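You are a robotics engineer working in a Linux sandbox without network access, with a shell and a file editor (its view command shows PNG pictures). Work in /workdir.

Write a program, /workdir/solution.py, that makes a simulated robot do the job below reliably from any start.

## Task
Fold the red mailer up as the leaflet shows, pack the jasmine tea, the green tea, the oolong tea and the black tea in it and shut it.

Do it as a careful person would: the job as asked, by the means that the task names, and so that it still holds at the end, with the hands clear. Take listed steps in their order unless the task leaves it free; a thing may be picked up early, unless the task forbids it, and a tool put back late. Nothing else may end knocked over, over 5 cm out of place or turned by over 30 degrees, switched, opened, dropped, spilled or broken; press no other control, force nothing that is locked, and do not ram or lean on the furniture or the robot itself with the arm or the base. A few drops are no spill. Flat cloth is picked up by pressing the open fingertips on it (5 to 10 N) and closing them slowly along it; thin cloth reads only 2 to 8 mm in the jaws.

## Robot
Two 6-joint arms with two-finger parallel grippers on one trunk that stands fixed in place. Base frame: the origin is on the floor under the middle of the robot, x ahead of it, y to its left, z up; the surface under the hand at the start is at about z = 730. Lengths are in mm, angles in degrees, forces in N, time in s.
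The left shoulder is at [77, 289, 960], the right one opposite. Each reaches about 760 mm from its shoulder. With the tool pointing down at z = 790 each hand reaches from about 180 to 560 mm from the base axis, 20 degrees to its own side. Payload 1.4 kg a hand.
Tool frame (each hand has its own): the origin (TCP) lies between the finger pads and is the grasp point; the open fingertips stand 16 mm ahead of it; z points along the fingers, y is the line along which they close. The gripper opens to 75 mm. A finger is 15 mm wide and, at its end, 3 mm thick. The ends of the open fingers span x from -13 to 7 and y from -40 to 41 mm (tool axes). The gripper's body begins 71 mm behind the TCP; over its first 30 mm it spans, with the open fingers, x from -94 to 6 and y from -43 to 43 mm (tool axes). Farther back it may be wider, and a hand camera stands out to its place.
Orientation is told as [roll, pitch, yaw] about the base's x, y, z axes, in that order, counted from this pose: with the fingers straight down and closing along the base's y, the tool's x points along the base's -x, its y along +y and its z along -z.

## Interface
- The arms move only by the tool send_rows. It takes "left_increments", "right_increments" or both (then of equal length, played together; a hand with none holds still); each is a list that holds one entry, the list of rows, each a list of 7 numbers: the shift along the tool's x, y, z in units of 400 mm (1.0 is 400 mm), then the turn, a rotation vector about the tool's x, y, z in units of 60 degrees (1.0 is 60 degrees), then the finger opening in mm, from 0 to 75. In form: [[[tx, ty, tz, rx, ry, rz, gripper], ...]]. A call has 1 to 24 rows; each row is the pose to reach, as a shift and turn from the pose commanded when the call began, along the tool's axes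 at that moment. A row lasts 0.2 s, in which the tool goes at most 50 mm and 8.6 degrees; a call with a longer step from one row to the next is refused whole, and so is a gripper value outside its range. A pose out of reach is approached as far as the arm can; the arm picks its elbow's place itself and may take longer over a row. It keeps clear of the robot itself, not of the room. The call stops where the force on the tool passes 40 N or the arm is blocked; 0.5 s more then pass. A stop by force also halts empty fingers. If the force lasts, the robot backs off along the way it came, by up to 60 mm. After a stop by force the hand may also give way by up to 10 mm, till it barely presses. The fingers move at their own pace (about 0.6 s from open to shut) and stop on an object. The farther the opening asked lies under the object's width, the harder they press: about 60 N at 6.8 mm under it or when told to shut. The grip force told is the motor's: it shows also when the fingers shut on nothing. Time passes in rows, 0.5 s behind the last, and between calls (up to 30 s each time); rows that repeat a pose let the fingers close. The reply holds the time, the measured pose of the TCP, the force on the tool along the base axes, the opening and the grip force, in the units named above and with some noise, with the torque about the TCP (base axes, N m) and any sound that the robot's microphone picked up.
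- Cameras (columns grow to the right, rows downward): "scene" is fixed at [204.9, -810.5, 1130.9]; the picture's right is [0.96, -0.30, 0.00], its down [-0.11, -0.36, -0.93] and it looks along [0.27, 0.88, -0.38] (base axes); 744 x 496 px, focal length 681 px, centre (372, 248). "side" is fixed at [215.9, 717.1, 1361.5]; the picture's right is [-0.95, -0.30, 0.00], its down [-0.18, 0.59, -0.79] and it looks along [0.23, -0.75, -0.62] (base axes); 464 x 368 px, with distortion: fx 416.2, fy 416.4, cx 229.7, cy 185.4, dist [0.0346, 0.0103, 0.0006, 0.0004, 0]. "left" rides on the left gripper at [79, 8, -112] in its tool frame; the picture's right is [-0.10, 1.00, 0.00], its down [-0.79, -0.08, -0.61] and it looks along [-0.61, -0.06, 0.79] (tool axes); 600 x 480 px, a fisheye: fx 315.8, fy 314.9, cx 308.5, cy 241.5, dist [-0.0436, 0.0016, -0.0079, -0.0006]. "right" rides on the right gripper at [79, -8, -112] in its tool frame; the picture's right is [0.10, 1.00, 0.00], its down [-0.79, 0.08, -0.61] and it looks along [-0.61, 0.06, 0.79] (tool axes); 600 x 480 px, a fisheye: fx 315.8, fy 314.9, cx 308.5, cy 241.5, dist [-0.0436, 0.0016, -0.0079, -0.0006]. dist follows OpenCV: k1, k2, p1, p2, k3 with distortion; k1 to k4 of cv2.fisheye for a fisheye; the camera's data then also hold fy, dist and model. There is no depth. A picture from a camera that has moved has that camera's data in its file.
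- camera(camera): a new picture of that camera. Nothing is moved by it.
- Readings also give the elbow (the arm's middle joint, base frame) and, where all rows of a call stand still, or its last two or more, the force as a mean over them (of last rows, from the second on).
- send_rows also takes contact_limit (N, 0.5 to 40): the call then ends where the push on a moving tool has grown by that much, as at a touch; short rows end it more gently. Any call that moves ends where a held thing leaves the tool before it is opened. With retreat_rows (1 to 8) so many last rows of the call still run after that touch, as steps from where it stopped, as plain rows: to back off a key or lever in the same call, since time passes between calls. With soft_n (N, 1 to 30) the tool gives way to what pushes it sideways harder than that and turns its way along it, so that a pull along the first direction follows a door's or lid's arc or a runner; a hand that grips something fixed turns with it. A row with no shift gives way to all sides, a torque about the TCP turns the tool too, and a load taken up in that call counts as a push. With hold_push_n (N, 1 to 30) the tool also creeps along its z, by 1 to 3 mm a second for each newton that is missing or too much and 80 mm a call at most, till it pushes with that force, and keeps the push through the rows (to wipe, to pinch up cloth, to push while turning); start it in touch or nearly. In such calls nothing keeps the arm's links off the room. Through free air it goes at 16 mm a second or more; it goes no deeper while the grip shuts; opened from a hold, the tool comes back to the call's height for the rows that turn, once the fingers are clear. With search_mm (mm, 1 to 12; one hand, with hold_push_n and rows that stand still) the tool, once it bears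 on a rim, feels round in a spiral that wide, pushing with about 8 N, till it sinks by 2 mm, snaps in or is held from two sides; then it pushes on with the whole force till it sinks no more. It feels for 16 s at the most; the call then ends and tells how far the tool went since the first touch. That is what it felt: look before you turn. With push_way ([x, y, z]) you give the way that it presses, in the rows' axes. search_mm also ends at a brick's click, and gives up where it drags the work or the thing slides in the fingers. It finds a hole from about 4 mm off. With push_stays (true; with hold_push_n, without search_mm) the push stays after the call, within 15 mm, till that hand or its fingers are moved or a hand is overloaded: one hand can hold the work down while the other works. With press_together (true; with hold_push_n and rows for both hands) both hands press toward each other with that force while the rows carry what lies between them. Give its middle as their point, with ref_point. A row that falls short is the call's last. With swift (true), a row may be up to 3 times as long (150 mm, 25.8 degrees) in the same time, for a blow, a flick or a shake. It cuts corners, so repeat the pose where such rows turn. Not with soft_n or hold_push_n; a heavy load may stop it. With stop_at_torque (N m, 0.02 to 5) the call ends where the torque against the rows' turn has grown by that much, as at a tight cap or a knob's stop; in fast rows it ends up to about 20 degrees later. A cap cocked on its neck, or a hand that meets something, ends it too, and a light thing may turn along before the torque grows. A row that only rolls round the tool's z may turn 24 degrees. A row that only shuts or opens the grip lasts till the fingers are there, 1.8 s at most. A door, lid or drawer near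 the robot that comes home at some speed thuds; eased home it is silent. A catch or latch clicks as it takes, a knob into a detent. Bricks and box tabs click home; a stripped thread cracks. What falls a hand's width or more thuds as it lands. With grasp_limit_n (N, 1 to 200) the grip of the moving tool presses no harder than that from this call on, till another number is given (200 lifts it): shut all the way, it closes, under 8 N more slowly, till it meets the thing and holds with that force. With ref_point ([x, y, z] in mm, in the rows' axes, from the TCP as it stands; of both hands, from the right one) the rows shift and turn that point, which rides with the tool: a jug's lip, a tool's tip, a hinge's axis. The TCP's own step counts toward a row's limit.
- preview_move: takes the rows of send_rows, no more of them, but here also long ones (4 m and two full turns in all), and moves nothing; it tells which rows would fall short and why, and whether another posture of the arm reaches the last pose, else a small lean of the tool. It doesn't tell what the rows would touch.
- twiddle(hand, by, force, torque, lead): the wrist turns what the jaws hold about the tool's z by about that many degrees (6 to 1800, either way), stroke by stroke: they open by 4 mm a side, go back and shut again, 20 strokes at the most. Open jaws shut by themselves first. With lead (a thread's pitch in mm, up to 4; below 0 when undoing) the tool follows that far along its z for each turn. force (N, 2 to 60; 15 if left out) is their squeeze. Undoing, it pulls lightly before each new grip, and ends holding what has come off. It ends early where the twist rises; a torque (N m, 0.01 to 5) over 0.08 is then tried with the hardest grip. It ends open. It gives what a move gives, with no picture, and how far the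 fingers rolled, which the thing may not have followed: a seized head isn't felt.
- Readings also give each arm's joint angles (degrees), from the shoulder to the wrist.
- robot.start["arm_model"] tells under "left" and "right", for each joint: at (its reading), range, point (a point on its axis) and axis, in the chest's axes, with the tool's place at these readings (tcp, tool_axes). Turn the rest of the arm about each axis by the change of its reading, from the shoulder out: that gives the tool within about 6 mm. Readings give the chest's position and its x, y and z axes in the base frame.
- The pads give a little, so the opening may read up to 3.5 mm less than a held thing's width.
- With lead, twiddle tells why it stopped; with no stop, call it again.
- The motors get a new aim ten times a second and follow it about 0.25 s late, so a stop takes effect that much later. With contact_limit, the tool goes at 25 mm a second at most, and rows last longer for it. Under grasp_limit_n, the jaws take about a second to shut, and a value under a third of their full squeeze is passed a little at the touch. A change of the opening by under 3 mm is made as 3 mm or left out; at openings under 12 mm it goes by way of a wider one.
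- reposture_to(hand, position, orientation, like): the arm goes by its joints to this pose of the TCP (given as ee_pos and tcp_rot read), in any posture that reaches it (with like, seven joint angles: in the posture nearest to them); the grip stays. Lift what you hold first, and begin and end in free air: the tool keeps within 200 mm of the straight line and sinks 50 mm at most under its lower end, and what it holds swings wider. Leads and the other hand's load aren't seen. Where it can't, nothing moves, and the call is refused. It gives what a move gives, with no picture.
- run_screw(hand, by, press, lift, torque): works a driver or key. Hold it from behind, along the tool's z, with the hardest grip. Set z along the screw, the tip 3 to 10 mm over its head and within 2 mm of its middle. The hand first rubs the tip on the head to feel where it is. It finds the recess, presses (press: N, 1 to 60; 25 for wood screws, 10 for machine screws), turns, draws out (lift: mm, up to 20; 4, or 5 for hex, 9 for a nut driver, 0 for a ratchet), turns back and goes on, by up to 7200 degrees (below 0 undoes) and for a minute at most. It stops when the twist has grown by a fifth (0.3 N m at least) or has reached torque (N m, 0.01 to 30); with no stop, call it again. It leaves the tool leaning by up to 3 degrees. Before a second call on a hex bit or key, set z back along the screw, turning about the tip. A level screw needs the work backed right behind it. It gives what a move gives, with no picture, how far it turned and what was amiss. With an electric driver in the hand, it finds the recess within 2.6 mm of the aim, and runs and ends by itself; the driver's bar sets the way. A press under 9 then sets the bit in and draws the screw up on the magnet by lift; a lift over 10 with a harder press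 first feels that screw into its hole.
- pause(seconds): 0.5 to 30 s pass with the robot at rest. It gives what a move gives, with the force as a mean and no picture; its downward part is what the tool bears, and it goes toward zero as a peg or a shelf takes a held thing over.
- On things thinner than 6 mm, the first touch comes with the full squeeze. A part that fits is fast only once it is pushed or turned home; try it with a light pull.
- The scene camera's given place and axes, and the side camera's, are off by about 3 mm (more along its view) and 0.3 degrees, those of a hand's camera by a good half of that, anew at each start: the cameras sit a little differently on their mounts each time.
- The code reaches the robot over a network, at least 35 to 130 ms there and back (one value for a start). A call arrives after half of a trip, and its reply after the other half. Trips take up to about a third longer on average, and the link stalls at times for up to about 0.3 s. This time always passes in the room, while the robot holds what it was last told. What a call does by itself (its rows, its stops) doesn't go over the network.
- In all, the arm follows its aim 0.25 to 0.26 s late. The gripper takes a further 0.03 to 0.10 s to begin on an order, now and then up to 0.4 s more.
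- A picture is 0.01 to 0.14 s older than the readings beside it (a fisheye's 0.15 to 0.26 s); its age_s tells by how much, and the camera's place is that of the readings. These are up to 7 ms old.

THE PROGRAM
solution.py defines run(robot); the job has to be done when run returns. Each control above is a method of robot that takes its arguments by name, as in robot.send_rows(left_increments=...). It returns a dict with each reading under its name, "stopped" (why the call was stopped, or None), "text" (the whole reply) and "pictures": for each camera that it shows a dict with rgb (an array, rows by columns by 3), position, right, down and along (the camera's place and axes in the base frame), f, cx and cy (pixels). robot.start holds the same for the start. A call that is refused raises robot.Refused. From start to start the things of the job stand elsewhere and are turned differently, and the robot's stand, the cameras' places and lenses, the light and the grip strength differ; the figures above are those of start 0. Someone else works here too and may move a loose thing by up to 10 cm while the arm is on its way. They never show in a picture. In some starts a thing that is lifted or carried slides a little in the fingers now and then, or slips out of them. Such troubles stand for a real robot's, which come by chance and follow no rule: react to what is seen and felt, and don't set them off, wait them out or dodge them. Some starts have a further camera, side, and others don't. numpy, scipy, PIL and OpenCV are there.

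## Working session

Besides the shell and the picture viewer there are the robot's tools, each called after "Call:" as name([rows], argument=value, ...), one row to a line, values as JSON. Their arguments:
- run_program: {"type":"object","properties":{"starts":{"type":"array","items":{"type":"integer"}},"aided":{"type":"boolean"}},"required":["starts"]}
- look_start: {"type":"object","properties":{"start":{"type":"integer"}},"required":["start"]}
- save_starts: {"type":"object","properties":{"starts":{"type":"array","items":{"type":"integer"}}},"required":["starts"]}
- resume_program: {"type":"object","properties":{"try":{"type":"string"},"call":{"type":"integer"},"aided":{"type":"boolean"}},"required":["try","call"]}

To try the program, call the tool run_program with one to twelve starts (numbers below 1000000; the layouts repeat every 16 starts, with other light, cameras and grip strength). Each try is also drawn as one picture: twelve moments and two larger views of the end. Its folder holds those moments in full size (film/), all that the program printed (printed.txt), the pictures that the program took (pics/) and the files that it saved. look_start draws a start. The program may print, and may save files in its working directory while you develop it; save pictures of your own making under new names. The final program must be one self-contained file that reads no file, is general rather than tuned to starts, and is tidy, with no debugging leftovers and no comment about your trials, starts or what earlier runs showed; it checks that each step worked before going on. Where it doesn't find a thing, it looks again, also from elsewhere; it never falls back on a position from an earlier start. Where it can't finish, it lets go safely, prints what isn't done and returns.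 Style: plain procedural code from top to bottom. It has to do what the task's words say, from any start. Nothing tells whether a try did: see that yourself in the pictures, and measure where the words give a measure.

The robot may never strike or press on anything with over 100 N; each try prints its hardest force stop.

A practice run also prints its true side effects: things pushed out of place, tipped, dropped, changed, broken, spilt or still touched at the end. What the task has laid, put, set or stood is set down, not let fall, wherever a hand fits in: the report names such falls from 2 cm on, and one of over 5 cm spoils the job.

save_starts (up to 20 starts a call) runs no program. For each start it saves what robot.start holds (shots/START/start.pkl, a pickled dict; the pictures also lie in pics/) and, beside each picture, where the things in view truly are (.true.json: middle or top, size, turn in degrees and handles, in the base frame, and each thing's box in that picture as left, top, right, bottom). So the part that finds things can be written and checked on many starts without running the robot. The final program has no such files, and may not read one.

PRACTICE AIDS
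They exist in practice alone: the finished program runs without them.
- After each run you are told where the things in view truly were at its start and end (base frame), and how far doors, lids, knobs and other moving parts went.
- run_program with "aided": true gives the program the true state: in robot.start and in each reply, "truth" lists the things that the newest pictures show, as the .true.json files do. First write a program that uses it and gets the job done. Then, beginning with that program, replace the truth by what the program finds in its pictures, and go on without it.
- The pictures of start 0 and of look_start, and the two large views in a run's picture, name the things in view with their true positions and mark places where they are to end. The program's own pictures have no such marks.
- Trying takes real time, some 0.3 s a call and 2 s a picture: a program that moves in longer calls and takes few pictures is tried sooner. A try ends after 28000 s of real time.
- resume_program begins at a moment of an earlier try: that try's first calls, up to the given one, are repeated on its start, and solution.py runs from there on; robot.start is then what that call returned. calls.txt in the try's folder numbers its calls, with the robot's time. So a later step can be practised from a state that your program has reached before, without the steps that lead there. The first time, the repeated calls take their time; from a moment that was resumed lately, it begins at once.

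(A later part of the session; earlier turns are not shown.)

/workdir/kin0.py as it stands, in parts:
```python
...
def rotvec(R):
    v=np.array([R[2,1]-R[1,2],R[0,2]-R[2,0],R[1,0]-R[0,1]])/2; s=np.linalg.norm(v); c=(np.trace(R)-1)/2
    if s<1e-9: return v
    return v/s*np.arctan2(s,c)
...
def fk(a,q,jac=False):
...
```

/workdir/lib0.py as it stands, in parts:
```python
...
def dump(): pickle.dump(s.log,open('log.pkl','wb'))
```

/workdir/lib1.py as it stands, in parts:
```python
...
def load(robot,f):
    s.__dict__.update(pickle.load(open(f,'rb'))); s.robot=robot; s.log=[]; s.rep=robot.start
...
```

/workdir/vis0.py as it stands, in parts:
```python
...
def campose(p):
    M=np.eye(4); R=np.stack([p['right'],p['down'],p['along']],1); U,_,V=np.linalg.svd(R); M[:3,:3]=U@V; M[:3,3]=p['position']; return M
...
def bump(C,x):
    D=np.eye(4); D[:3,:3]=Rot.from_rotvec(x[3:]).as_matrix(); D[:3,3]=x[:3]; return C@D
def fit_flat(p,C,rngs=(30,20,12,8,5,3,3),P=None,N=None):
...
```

Call:
run_program(starts=[0,3,6], aided=true)

```text
start 0: the program ran to its end; ended at 154 s after 109 calls; force stops 0; side effects: none; picture: runs/038_start0/film.png
truly, at the start (base frame, mm): red mailer middle [413.0, -2.0, 731.0], turned -88.0 degrees; jasmine tea middle [325.0, 313.0, 740.0], turned -120.0 degrees; red mailer inside top [417.0, -2.0, 732.0], turned -88.0 degrees; green tea middle [300.0, -216.0, 740.0], turned 145.0 degrees; oolong tea middle [523.0, 220.0, 740.0], turned 164.0 degrees; black tea middle [454.0, -304.0, 740.0], turned 18.0 degrees; red mailer right inner wall middle [420.0, -187.0, 731.0], turned to 0.0 degrees (shut 90.0, open 0.0); red mailer right front ear middle [333.0, -119.0, 731.0], turned to -0.0 degrees (shut 90.0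, open 0.0); red mailer right wall top middle [419.0, -155.0, 731.0], turned to 0.0 degrees (shut 90.0, open 0.0); red mailer right outer wall middle [418.0, -123.0, 731.0], turned to -0.0 degrees (shut 90.0, open 0.0); red mailer left front ear middle [325.0, 109.0, 731.0], turned to -0.0 degrees (shut 90.0, open 0.0); red mailer left outer wall middle [408.0, 119.0, 731.0], turned to -0.0 degrees (shut 90.0, open 0.0); red mailer front wall middle [328.0, -5.0, 731.0], turned to 0.0 degrees (shut 90.0, open 0.0); red mailer left wall top middle [407.0, 151.0, 731.0], turned to 0.0 degrees (shut 90.0, open 0.0); red mailer left inner wall middle [406.0, 183.0, 731.0], turned to 0.0 degrees (shut 90.0, open 0.0); red mailer right back ear middle [501.0, -113.0, 731.0], turned to 0.0 degrees (shut 90.0, open 0.0)
truly, at the end (base frame, mm): red mailer middle [413.0, -2.0, 731.0], turned -88.0 degrees; jasmine tea middle [325.0, 313.0, 740.0], turned -120.0 degrees; red mailer inside top [417.0, -2.0, 732.0], turned -88.0 degrees; green tea middle [300.0, -216.0, 740.0], turned 145.0 degrees; oolong tea middle [523.0, 220.0, 740.0], turned 164.0 degrees; black tea middle [454.0, -304.0, 740.0], turned 18.0 degrees; red mailer right inner wall middle [420.0, -187.0, 731.0], turned to 0.0 degrees (shut 90.0, open 0.0); red mailer left inner wall middle [406.0, 183.0, 731.0], turned to 0.0 degrees (shut 90.0, open 0.0); red mailer right wall top middle [419.0, -155.0, 731.0], turned to 0.0 degrees (shut 90.0, open 0.0); red mailer left wall top middle [407.0, 151.0, 731.0], turned to 0.0 degrees (shut 90.0, open 0.0); red mailer right front ear middle [333.0, -119.0, 731.0], turned to -0.0 degrees (shut 90.0, open 0.0); red mailer right outer wall middle [418.0, -123.0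, 731.0], turned to -0.0 degrees (shut 90.0, open 0.0); red mailer left front ear middle [325.0, 109.0, 731.0], turned to -0.0 degrees (shut 90.0, open 0.0); red mailer left outer wall middle [408.0, 119.0, 731.0], turned to -0.0 degrees (shut 90.0, open 0.0); red mailer right back ear middle [501.0, -113.0, 731.0], turned to 0.0 degrees (shut 90.0, open 0.0); red mailer left back ear middle [493.0, 115.0, 731.0], turned to 0.0 degrees (shut 90.0, open 0.0)
truly, parts that move: red mailer right inner wall turns from 90 (shut) to 0 (open) degrees: 0 at the start, 0 to 0 on the way, 0 at the end; red mailer right front ear turns from 90 (shut) to 0 (open) degrees: -0 at the start, -0 to -0 on the way, -0 at the end; red mailer right wall top turns from 90 (shut) to 0 (open) degrees: 0 at the start, 0 to 0 on the way, 0 at the end; red mailer right outer wall turns from 90 (shut) to 0 (open) degrees: -0 at the start, -0 to -0 on the way, -0 at the end; red mailer left front ear turns from 90 (shut) to 0 (open) degrees: -0 at the start, -0 to -0 on the way, -0 at the end; red mailer left outer wall turns from 90 (shut) to 0 (open) degrees: -0 at the start, -0 to -0 on the way, -0 at the end; red mailer front wall turns from 90 (shut) to 0 (open) degrees: 0 at the start, 0 to 0 on the way, 0 at the end; red mailer left wall top turns from 90 (shut) to 0 (open) degrees: 0 at the start, 0 to 0 on the way, 0 at the end

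start 3: the program ran to its end; ended at 157 s after 109 calls; force stops 0; side effects: none; picture: runs/038_start3/film.png
truly, at the start (base frame, mm): red mailer middle [396.0, 21.0, 731.0], turned -90.0 degrees; jasmine tea middle [573.0, 353.0, 740.0], turned -98.0 degrees; red mailer inside top [400.0, 21.0, 732.0], turned -90.0 degrees; green tea middle [296.0, -237.0, 740.0], turned -1.0 degrees; oolong tea middle [545.0, 238.0, 740.0], turned -115.0 degrees; black tea middle [443.0, -276.0, 740.0], turned -45.0 degrees; red mailer left outer wall middle [396.0, 142.0, 731.0], turned to -0.0 degrees (shut 90.0, open 0.0); red mailer right inner wall middle [397.0, -164.0, 731.0], turned to 0.0 degrees (shut 90.0, open 0.0); red mailer left wall top middle [396.0, 174.0, 731.0], turned to 0.0 degrees (shut 90.0, open 0.0); red mailer right wall top middle [397.0, -133.0, 731.0], turned to 0.0 degrees (shut 90.0, open 0.0); red mailer left front ear middle [312.0, 135.0, 731.0], turned to -0.0 degrees (shut 90.0, open 0.0); red mailer right outer wall middle [397.0, -101.0, 731.0], turned to -0.0 degrees (shut 90.0, open 0.0); red mailer left inner wall middle [396.0, 206.0, 731.0], turned to 0.0 degrees (shut 90.0, open 0.0); red mailer right front ear middle [313.0, -93.0, 731.0], turned to -0.0 degrees (shut 90.0, open 0.0); red mailer left back ear middle [480.0, 135.0, 731.0], turned to 0.0 degrees (shut 90.0, open 0.0); red mailer right back ear middle [481.0, -93.0, 731.0], turned to 0.0 degrees (shut 90.0, open 0.0)
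truly, at the end (base frame, mm): red mailer middle [396.0, 21.0, 731.0], turned -90.0 degrees; jasmine tea middle [573.0, 353.0, 740.0], turned -98.0 degrees; red mailer inside top [400.0, 21.0, 732.0], turned -90.0 degrees; green tea middle [296.0, -237.0, 740.0], turned -1.0 degrees; oolong tea middle [545.0, 238.0, 740.0], turned -115.0 degrees; black tea middle [443.0, -276.0, 740.0], turned -45.0 degrees; red mailer back wall middle [482.0, 21.0, 731.0], turned to -0.0 degrees (shut 90.0, open 0.0); red mailer lid middle [566.0, 21.0, 731.0], turned to -0.0 degrees (shut 90.0, open 0.0); red mailer right back ear middle [481.0, -93.0, 731.0], turned to 0.0 degrees (shut 90.0, open 0.0); red mailer right lid wing middle [568.0, -83.0, 731.0], turned to 0.0 degrees (shut 90.0, open 0.0); red mailer left lid wing middle [567.0, 125.0, 731.0], turned to 0.0 degrees (shut 90.0, open 0.0); red mailer left back ear middle [480.0, 135.0, 731.0], turned to 0.0 degrees (shut 90.0, open 0.0); red mailer tuck flap middle [647.0, 21.0, 731.0], turned to -0.0 degrees (shut 90.0, open 0.0); red mailer right outer wall middle [397.0, -101.0, 731.0], turned to -0.0 degrees (shut 90.0, open 0.0); red mailer right wall top middle [397.0, -133.0, 731.0], turned to 0.0 degrees (shut 90.0, open 0.0); red mailer left outer wall middle [396.0, 142.0, 731.0], turned to -0.0 degrees (shut 90.0, open 0.0)
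truly, parts that move: red mailer left outer wall turns from 90 (shut) to 0 (open) degrees: -0 at the start, -0 to -0 on the way, -0 at the end; red mailer right inner wall turns from 90 (shut) to 0 (open) degrees: 0 at the start, 0 to 0 on the way, 0 at the end; red mailer left wall top turns from 90 (shut) to 0 (open) degrees: 0 at the start, 0 to 0 on the way, 0 at the end; red mailer right wall top turns from 90 (shut) to 0 (open) degrees: 0 at the start, 0 to 0 on the way, 0 at the end; red mailer left front ear turns from 90 (shut) to 0 (open) degrees: -0 at the start, -0 to -0 on the way, -0 at the end; red mailer right outer wall turns from 90 (shut) to 0 (open) degrees: -0 at the start, -0 to -0 on the way, -0 at the end; red mailer left inner wall turns from 90 (shut) to 0 (open) degrees: 0 at the start, 0 to 0 on the way, 0 at the end; red mailer right front ear turns from 90 (shut) to 0 (open) degrees: -0 at the start, -0 to -0 on the way, -0 at the end
ERR right no IK [510.7   6.6 879.2]
end T 396.0 21.0 -90.0  {}

start 6: the program ran to its end; ended at 157 s after 109 calls; force stops 0; side effects: none; picture: runs/038_start6/film.png
truly, at the start (base frame, mm): red mailer middle [377.0, -31.0, 731.0], turned -88.0 degrees; jasmine tea middle [469.0, 258.0, 740.0], turned -90.0 degrees; red mailer inside top [381.0, -31.0, 732.0], turned -88.0 degrees; green tea middle [577.0, -320.0, 740.0], turned -141.0 degrees; oolong tea middle [625.0, 261.0, 740.0], turned 128.0 degrees; black tea middle [279.0, -320.0, 740.0], turned -158.0 degrees; red mailer right outer wall middle [381.0, -153.0, 731.0], turned to -0.0 degrees (shut 90.0, open 0.0); red mailer right wall top middle [382.0, -185.0, 731.0], turned to 0.0 degrees (shut 90.0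, open 0.0); red mailer right front ear middle [296.0, -148.0, 731.0], turned to -0.0 degrees (shut 90.0, open 0.0); red mailer right inner wall middle [383.0, -216.0, 731.0], turned to 0.0 degrees (shut 90.0, open 0.0); red mailer left front ear middle [289.0, 80.0, 731.0], turned to -0.0 degrees (shut 90.0, open 0.0); red mailer right back ear middle [464.0, -142.0, 731.0], turned to 0.0 degrees (shut 90.0, open 0.0); red mailer front wall middle [291.0, -34.0, 731.0], turned to 0.0 degrees (shut 90.0, open 0.0); red mailer left outer wall middle [373.0, 90.0, 731.0], turned to -0.0 degrees (shut 90.0, open 0.0); red mailer left wall top middle [371.0, 122.0, 731.0], turned to 0.0 degrees (shut 90.0, open 0.0); red mailer back wall middle [462.0, -28.0, 731.0], turned to -0.0 degrees (shut 90.0, open 0.0)
truly, at the end (base frame, mm): red mailer middle [377.0, -31.0, 731.0], turned -88.0 degrees; jasmine tea middle [469.0, 258.0, 740.0], turned -90.0 degrees; red mailer inside top [381.0, -31.0, 732.0], turned -88.0 degrees; green tea middle [577.0, -320.0, 740.0], turned -141.0 degrees; oolong tea middle [625.0, 261.0, 740.0], turned 128.0 degrees; black tea middle [279.0, -320.0, 740.0], turned -158.0 degrees; red mailer right inner wall middle [383.0, -216.0, 731.0], turned to 0.0 degrees (shut 90.0, open 0.0); red mailer right wall top middle [382.0, -185.0, 731.0], turned to 0.0 degrees (shut 90.0, open 0.0); red mailer left inner wall middle [370.0, 154.0, 731.0], turned to 0.0 degrees (shut 90.0, open 0.0); red mailer right outer wall middle [381.0, -153.0, 731.0], turned to -0.0 degrees (shut 90.0, open 0.0); red mailer right front ear middle [296.0, -148.0, 731.0], turned to -0.0 degrees (shut 90.0, open 0.0); red mailer left wall top middle [371.0, 122.0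, 731.0], turned to 0.0 degrees (shut 90.0, open 0.0); red mailer right back ear middle [464.0, -142.0, 731.0], turned to 0.0 degrees (shut 90.0, open 0.0); red mailer left outer wall middle [373.0, 90.0, 731.0], turned to -0.0 degrees (shut 90.0, open 0.0); red mailer left front ear middle [289.0, 80.0, 731.0], turned to -0.0 degrees (shut 90.0, open 0.0); red mailer left back ear middle [457.0, 85.0, 731.0], turned to 0.0 degrees (shut 90.0, open 0.0)
truly, parts that move: red mailer right outer wall turns from 90 (shut) to 0 (open) degrees: -0 at the start, -0 to -0 on the way, -0 at the end; red mailer right wall top turns from 90 (shut) to 0 (open) degrees: 0 at the start, 0 to 0 on the way, 0 at the end; red mailer right front ear turns from 90 (shut) to 0 (open) degrees: -0 at the start, -0 to -0 on the way, -0 at the end; red mailer right inner wall turns from 90 (shut) to 0 (open) degrees: 0 at the start, 0 to 0 on the way, 0 at the end; red mailer left front ear turns from 90 (shut) to 0 (open) degrees: -0 at the start, -0 to -0 on the way, -0 at the end; red mailer right back ear turns from 90 (shut) to 0 (open) degrees: 0 at the start, 0 to 0 on the way, 0 at the end; red mailer front wall turns from 90 (shut) to 0 (open) degrees: 0 at the start, 0 to 0 on the way, 0 at the end; red mailer left outer wall turns from 90 (shut) to 0 (open) degrees: -0 at the start, -0 to -0 on the way, -0 at the end
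```

```bash
cd /workdir; ls runs/038_start*/cal.pkl; cat > tmp/cal.py <<'E'
import sys; sys.path.insert(0,'/workdir')
from lib1 import *
from scipy.optimize import least_squares
np.set_printoptions(precision=2,suppress=True,linewidth=200)
def grav(a,q):
    M,J,P=fk(a,q,True); pts=[((P[1]+P[2])/2,1,1.2),((P[2]+P[3])/2,2,1.0),(P[4],3,.8),(M[:3]@[-35,0,-110,1],5,1.0)]
    return np.array([-sum(m*np.cross(J[3:,i],p-P[i])[2]/102 for p,k,m in pts if i<=k) for i in range(6)])
import os
for st in (0,6):
    data,A,B,sc=pickle.load(open(f'runs/038_start{st}/cal.pkl','rb'))
    f=f'tmp/calfit{st}.pkl'
    if not os.path.exists(f):
        obs=[]
        for h,q,play,M,p,cmd in data:
            C,r,n=fit_flat(p,inv(B)@campose(p),rngs=(40,30,20,12,8,5,3,3,2)); obs.append((h,q,play,M,campose(p),C,r,n,cmd))
        pickle.dump(obs,open(f,'wb'))
    obs=pickle.load(open(f,'rb'))
    print('start',st,'rms',np.array([o[6] for o in obs]))
    for h in HANDS:
        a=A[h]; O=[o for o in obs if o[0]==h and o[6]<.35 and o[7]>100]
        print(h,len(O),'X var',np.std([(inv(o[3])@o[4])[:3,3] for o in O],0),'fk err',np.abs([(fk(a,o[1])-o[3])[:3,3] for o in O]).max())
        G=[grav(a,o[1]) for o in O]
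        for name,use in(('off',[0]),('off+sag',[0,1]),('+mount',[0,1,2]),('+play',[0,1,2,3]),('+base',[0,1,2,3,4]),('+gain',[0,1,2,3,4,5])):
            def res(x,raw=False):
                x=x.reshape(6,6)*np.isin(np.arange(6),use)[:,None]; r=[]
                for o,g in zip(O,G):
                    q=o[1]+np.radians(x[0]+x[1]*g)+o[2]*(1+x[3])+x[5]*.01*(o[1]-a['at']); 
                    C=bump(np.eye(4),x[4]*[1,1,1,.005,.005,.005])@fk(a,q)@bump(a['X'],x[2]*[1,1,1,.005,.005,.005]); D=inv(C@inv(a['X']))@B@o[5]@inv(a['X'])
                    r.append(np.r_[D[:3]@[0,0,16,1]-[0,0,16],rotvec(D[:3,:3])*200])
                return np.array(r) if raw else np.r_[np.ravel(r),(x/np.array([3,1,2,1,1,1])[:,None]).ravel()]
            o=least_squares(res,np.zeros(36),loss='soft_l1'); r=res(o.x,True)
            print('  ',name,np.sqrt((r**2).mean(0)),np.abs(r[:,:3]).max().round(1))
            if name in('+play','+gain'): print(o.x.reshape(6,6)[use])
E
time python tmp/cal.py
```

```text
runs/038_start0/cal.pkl
runs/038_start6/cal.pkl
start 0 rms [0.2  0.16 0.15 0.13 0.12 0.14 0.12 0.16 0.14 0.16 0.15 0.19 0.13 0.12 0.17 0.17 0.17 0.18 0.15 0.14 0.16 0.15 0.15 0.13 0.13 0.15 0.15 0.15 0.14 0.19 0.19 0.15 0.16 0.18 0.14 0.19 0.16 0.15 0.12
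 0.12 0.14 0.17 0.18 0.15 0.15 0.2  0.2  0.16 0.14 0.14 0.14 0.11]
left 26 X var [0.28 0.33 0.14] fk err 0.0007212688691424773
   off [2.79 1.64 1.66 1.   1.36 0.62] 5.9
   off+sag [2.1  1.2  1.59 0.93 1.38 0.61] 4.9
   +mount [1.9  1.09 1.6  0.63 0.98 0.56] 4.6
   +play [1.96 0.75 1.53 0.7  0.89 0.42] 4.3
[[ 1.13 -2.4   1.77 -3.56  1.48 -0.89]
 [ 0.    0.06  0.12  0.2   0.99  0.45]
 [-1.    0.53 -1.05 -1.31  0.85  2.04]
 [-0.53 -0.   -0.    0.    0.39 -0.56]]
   +base [0.61 0.49 0.57 0.4  0.59 0.37] 1.6
   +gain [0.59 0.47 0.5  0.41 0.6  0.35] 1.6
[[ 0.71 -0.    0.67 -3.45  1.34 -1.63]
 [ 0.   -0.02  0.02  0.5   0.22  0.06]
 [ 0.67  0.37 -0.96 -0.94  0.56  0.14]
 [-0.15  0.    0.    0.    0.19 -0.43]
 [-0.64 -1.17  0.28  0.18 -1.79  0.68]
 [ 0.12  0.11 -0.54 -0.08 -0.52  0.11]]
right 26 X var [0.28 0.3  0.2 ] fk err 0.000741098169100951
   off [2.03 1.88 1.13 0.78 0.68 0.81] 5.8
   off+sag [1.3  1.54 0.93 0.78 0.6  0.81] 3.6
   +mount [1.19 1.54 0.9  0.69 0.58 0.78] 3.1
   +play [1.18 1.47 0.89 0.67 0.59 0.8 ] 2.9
[[ 0.21  2.04 -2.54  1.76  2.24  0.39]
 [ 0.   -0.09  0.21  0.3  -1.08 -0.24]
 [ 0.26 -0.61  1.4  -0.31 -0.1  -0.22]
 [ 0.29 -0.   -0.    0.    0.33 -0.3 ]]
   +base [0.67 0.53 0.63 0.55 0.45 0.55] 1.6
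   +gain [0.62 0.46 0.59 0.55 0.47 0.56] 1.5
[[-1.45  1.39 -0.51  0.63  2.    0.47]
 [-0.   -0.11  0.24  0.24 -0.02 -0.08]
 [ 0.67 -0.45 -0.03 -0.74  0.1  -0.34]
 [ 0.05 -0.   -0.    0.    0.29 -0.58]
 [ 1.82 -1.37 -0.09 -0.66 -0.71  5.9 ]
 [-0.08  0.05 -0.66 -0.26  0.37 -0.22]]
start 6 rms [0.18 0.16 0.14 0.2  0.14 0.12 0.13 0.14 0.14 0.15 0.13 0.17 0.16 0.14 0.12 0.15 0.19 0.14 0.17 0.16 0.16 0.16 0.16 0.13 0.15 0.14 0.18 0.16 0.15 0.15 0.18 0.19 0.16 0.17 0.21 0.12 0.13 0.15 0.17
 0.12 0.14 0.15 0.16 0.18 0.13 0.14 0.14 0.18 0.21 0.15 0.15 0.19]
left 26 X var [0.31 0.33 0.17] fk err 0.0017624866553660468
   off [2.77 1.94 2.57 0.76 0.89 0.71] 7.7
   off+sag [1.73 1.56 2.56 0.6  1.02 0.87] 6.9
   +mount [1.33 1.24 2.2  0.49 0.92 0.78] 5.1
   +play [1.5  1.16 2.04 0.49 0.84 0.62] 4.5
[[-0.57 -1.15  0.9  -2.31 -1.55  2.31]
 [-0.    0.03  0.18  0.18  0.46  0.47]
 [-1.17  0.51 -3.41 -0.54  1.    1.44]
 [-0.42 -0.    0.   -0.    0.24 -0.56]]
   +base [0.6  0.86 0.87 0.42 0.58 0.36] 2.0
   +gain [0.53 0.77 0.87 0.4  0.59 0.36] 2.2
[[-1.12  1.2  -0.05 -2.22 -1.76  2.03]
 [ 0.   -0.04  0.04  0.43  0.2   0.01]
 [ 0.03  0.76 -2.66 -0.23  0.55  0.1 ]
 [-0.19  0.   -0.    0.    0.35 -0.34]
 [ 0.96  4.67 -0.16  0.5  -2.26 -0.98]
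 [-0.04 -0.41 -0.78 -0.32 -0.25 -0.04]]
right 26 X var [0.3  0.43 0.2 ] fk err 0.0010253894656102602
   off [1.55 1.27 1.28 0.73 0.81 0.74] 3.4
   off+sag [1.19 1.12 1.13 0.78 0.84 0.74] 2.6
   +mount [0.92 0.78 0.84 0.65 0.6  0.61] 2.8
   +play [0.92 0.67 0.82 0.67 0.59 0.54] 2.8
[[-0.44  0.03 -0.36 -1.53 -1.3  -0.06]
 [ 0.   -0.02  0.23 -0.04 -0.09  0.06]
 [ 2.06  0.13  1.18 -0.51  0.54 -0.8 ]
 [-0.28  0.   -0.    0.    0.32 -0.4 ]]
   +base [0.72 0.61 0.61 0.52 0.41 0.45] 1.7
   +gain [0.69 0.58 0.57 0.52 0.42 0.42] 1.5
[[-0.75  1.09 -0.58 -1.62 -1.31 -0.1 ]
 [ 0.   -0.07  0.19  0.06  0.02 -0.09]
 [ 1.42 -0.28  1.76 -0.49  0.86 -0.33]
 [-0.23 -0.   -0.    0.    0.26 -0.55]
 [ 0.92 -1.64 -0.18 -0.12 -1.14  1.06]
 [ 0.07 -0.07 -0.59 -0.38  0.14 -0.18]]
real	0m46.865s
user	0m46.768s
sys	0m0.098s
```

```bash
cd /workdir
python - <<'E'
import pickle,json
for k in range(16):
    st=pickle.load(open(f'shots/{k}/start.pkl','rb')); t=json.load(open(f'shots/{k}/pics/000_scene.true.json'))['things']
    print(k,st['chest position'],st['chest axes'][0],[x['foot_top_z'][0] for x in t if x['name']=='red mailer'],st['pictures']['scene']['position'],round(st['pictures']['scene']['f']),list(st['pictures']),st['left_ee_pos'],st['right_ee_pos'])
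print({k:v for k,v in st.items() if k not in('pictures','text','arm_model')}.keys()); print({k:v for k,v in st['pictures']['left'].items() if k!='rgb'})
print(st['arm_model']['left'])
E
```

```text
0 [0.3, -0.3, 960.0] [1.0, 0.0, 0.0] [730.0] [ 204.9 -810.5 1130.9] 681 ['scene', 'right', 'left', 'side'] [316.5, 104.3, 968.5] [346.4, -188.0, 939.3]
1 [-0.1, -0.1, 960.0] [1.0, 0.0, 0.0] [730.0] [  89.1  793.6 1204.6] 589 ['scene', 'right', 'left', 'side'] [303.1, 144.0, 1009.4] [363.1, -152.9, 940.0]
2 [0.0, -0.1, 960.2] [1.0, 0.0, 0.0] [730.0] [ 380.9 -978.2 1107.5] 622 ['scene', 'right', 'left', 'side'] [268.4, 38.2, 993.3] [331.3, -214.7, 939.0]
3 [-0.2, -0.1, 960.2] [1.0, 0.0, 0.0] [730.0] [  84.9 1156.2 1355.8] 681 ['scene', 'right', 'left', 'side'] [368.3, 137.4, 940.2] [361.2, -154.6, 940.1]
4 [0.1, 0.1, 959.9] [1.0, 0.0, 0.0] [730.0] [ 135.2  798.  1057.8] 681 ['scene', 'right', 'left', 'side'] [315.4, 118.1, 938.8] [366.2, -214.2, 966.1]
5 [-0.0, 0.1, 959.8] [1.0, 0.0, 0.0] [730.0] [ 307.3  851.2 1149.6] 602 ['scene', 'right', 'left', 'side'] [334.9, 212.3, 986.8] [358.2, -481.1, 942.0]
6 [-0.2, 0.1, 959.9] [1.0, 0.0, 0.0] [730.0] [  65.5  784.3 1200.8] 648 ['scene', 'right', 'left', 'side'] [266.7, 70.1, 962.7] [363.2, -150.7, 939.9]
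7 [0.0, -0.1, 960.0] [1.0, 0.0, 0.0] [730.0] [  -3.6  756.9 1182.1] 643 ['scene', 'right', 'left', 'side'] [384.9, 209.5, 940.5] [323.3, -78.9, 940.5]
8 [0.2, 0.1, 960.0] [1.0, 0.0, 0.0] [730.0] [ 249.  -748.1 1233.1] 595 ['scene', 'right', 'left', 'side'] [301.3, 138.3, 1008.8] [320.9, -88.3, 940.0]
9 [-0.0, 0.0, 959.9] [1.0, 0.0, 0.0] [730.0] [ 186.9 -901.9 1165.2] 671 ['scene', 'right', 'left', 'side'] [314.5, 104.8, 960.9] [293.1, -160.4, 977.2]
10 [0.0, 0.1, 960.0] [1.0, 0.0, 0.0] [730.0] [ 102.7  808.8 1062.4] 681 ['scene', 'right', 'left', 'side'] [348.8, 184.7, 939.3] [254.9, -88.4, 1001.9]
11 [-0.1, -0.0, 960.0] [1.0, 0.0, 0.0] [730.0] [  67.6  853.7 1098.9] 681 ['scene', 'right', 'left', 'side'] [390.0, 420.1, 936.8] [288.9, -268.1, 959.1]
12 [0.0, 0.1, 960.1] [1.0, 0.0, 0.0] [730.0] [ -44.8 -738.6 1135.7] 681 ['scene', 'right', 'left', 'side'] [284.7, 424.5, 986.2] [330.1, -214.9, 939.7]
13 [0.0, -0.0, 960.0] [1.0, 0.0, 0.0] [730.0] [ 408.   833.  1116.2] 641 ['scene', 'right', 'left', 'side'] [310.5, 115.8, 963.1] [339.7, -193.1, 940.0]
14 [-0.1, 0.2, 960.1] [1.0, 0.0, 0.0] [730.0] [  23.9  692.5 1106.6] 681 ['scene', 'right', 'left', 'side'] [268.6, 36.6, 988.3] [359.8, -294.0, 939.2]
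15 [-0.0, 0.1, 960.0] [1.0, 0.0, 0.0] [730.0] [  71.5 -824.6 1239.6] 681 ['scene', 'right', 'left', 'side'] [272.2, 35.2, 941.0] [370.9, -390.6, 939.0]
dict_keys(['stopped', 'clock', 'left_ee_pos', 'left_tcp_rot', 'left_wrist_force', 'left_ft_torque', 'left_finger_gap', 'left_gripper_force', 'left_joint angles', 'left_elbow', 'right_ee_pos', 'right_tcp_rot', 'right_wrist_force', 'right_ft_torque', 'right_finger_gap', 'right_gripper_force', 'right_joint angles', 'right_elbow', 'chest position', 'chest axes'])
{'position': array([ 191.5,   43.3, 1051. ]), 'right': array([1.101e-01, 9.939e-01, 6.000e-04]), 'down': array([ 0.7749, -0.0862,  0.6263]), 'along': array([ 0.6225, -0.0684, -0.7797]), 'f': 315.8, 'cx': 308.5, 'cy': 241.5, 'fy': 314.9, 'dist': array([-0.0436,  0.0016, -0.0079, -0.0006]), 'model': 'fisheye', 'age_s': 0.252}
{'at': [46.32, 21.06, 0.0, 88.21, 70.01, 90.67, 45.57], 'range': [[-148.0, 173.0], [-88.0, 118.0], [0.0, 0.0], [2.0, 175.0], [-88.0, 88.0], [2.0, 178.0], [-118.0, 118.0]], 'point': [[60.0, 300.0, -40.9], [73.8, 285.5, 0.0], [73.8, 285.5, 0.0], [139.3, 216.9, 246.4], [312.7, 35.3, 222.2], [340.6, 6.1, 148.7], [314.0, 34.6, 112.9]], 'axis': [[0.0, 0.0, -1.0], [0.7232, 0.6906, 0.0], [0.0, 0.0, 0.0], [0.7232, 0.6906, 0.0], [0.7232, 0.6906, 0.0], [0.6906, -0.7232, 0.0127], [-0.0172, 0.0011, 0.9999]], 'slides': [False, False, False, False, False, False, False], 'tcp': [272.2, 35.1, -18.9], 'tool_axes': [[-0.9998, 0.0131, -0.0173], [0.0131, 0.9999, -0.0009], [0.0172, -0.0011, -0.9999]]}
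```

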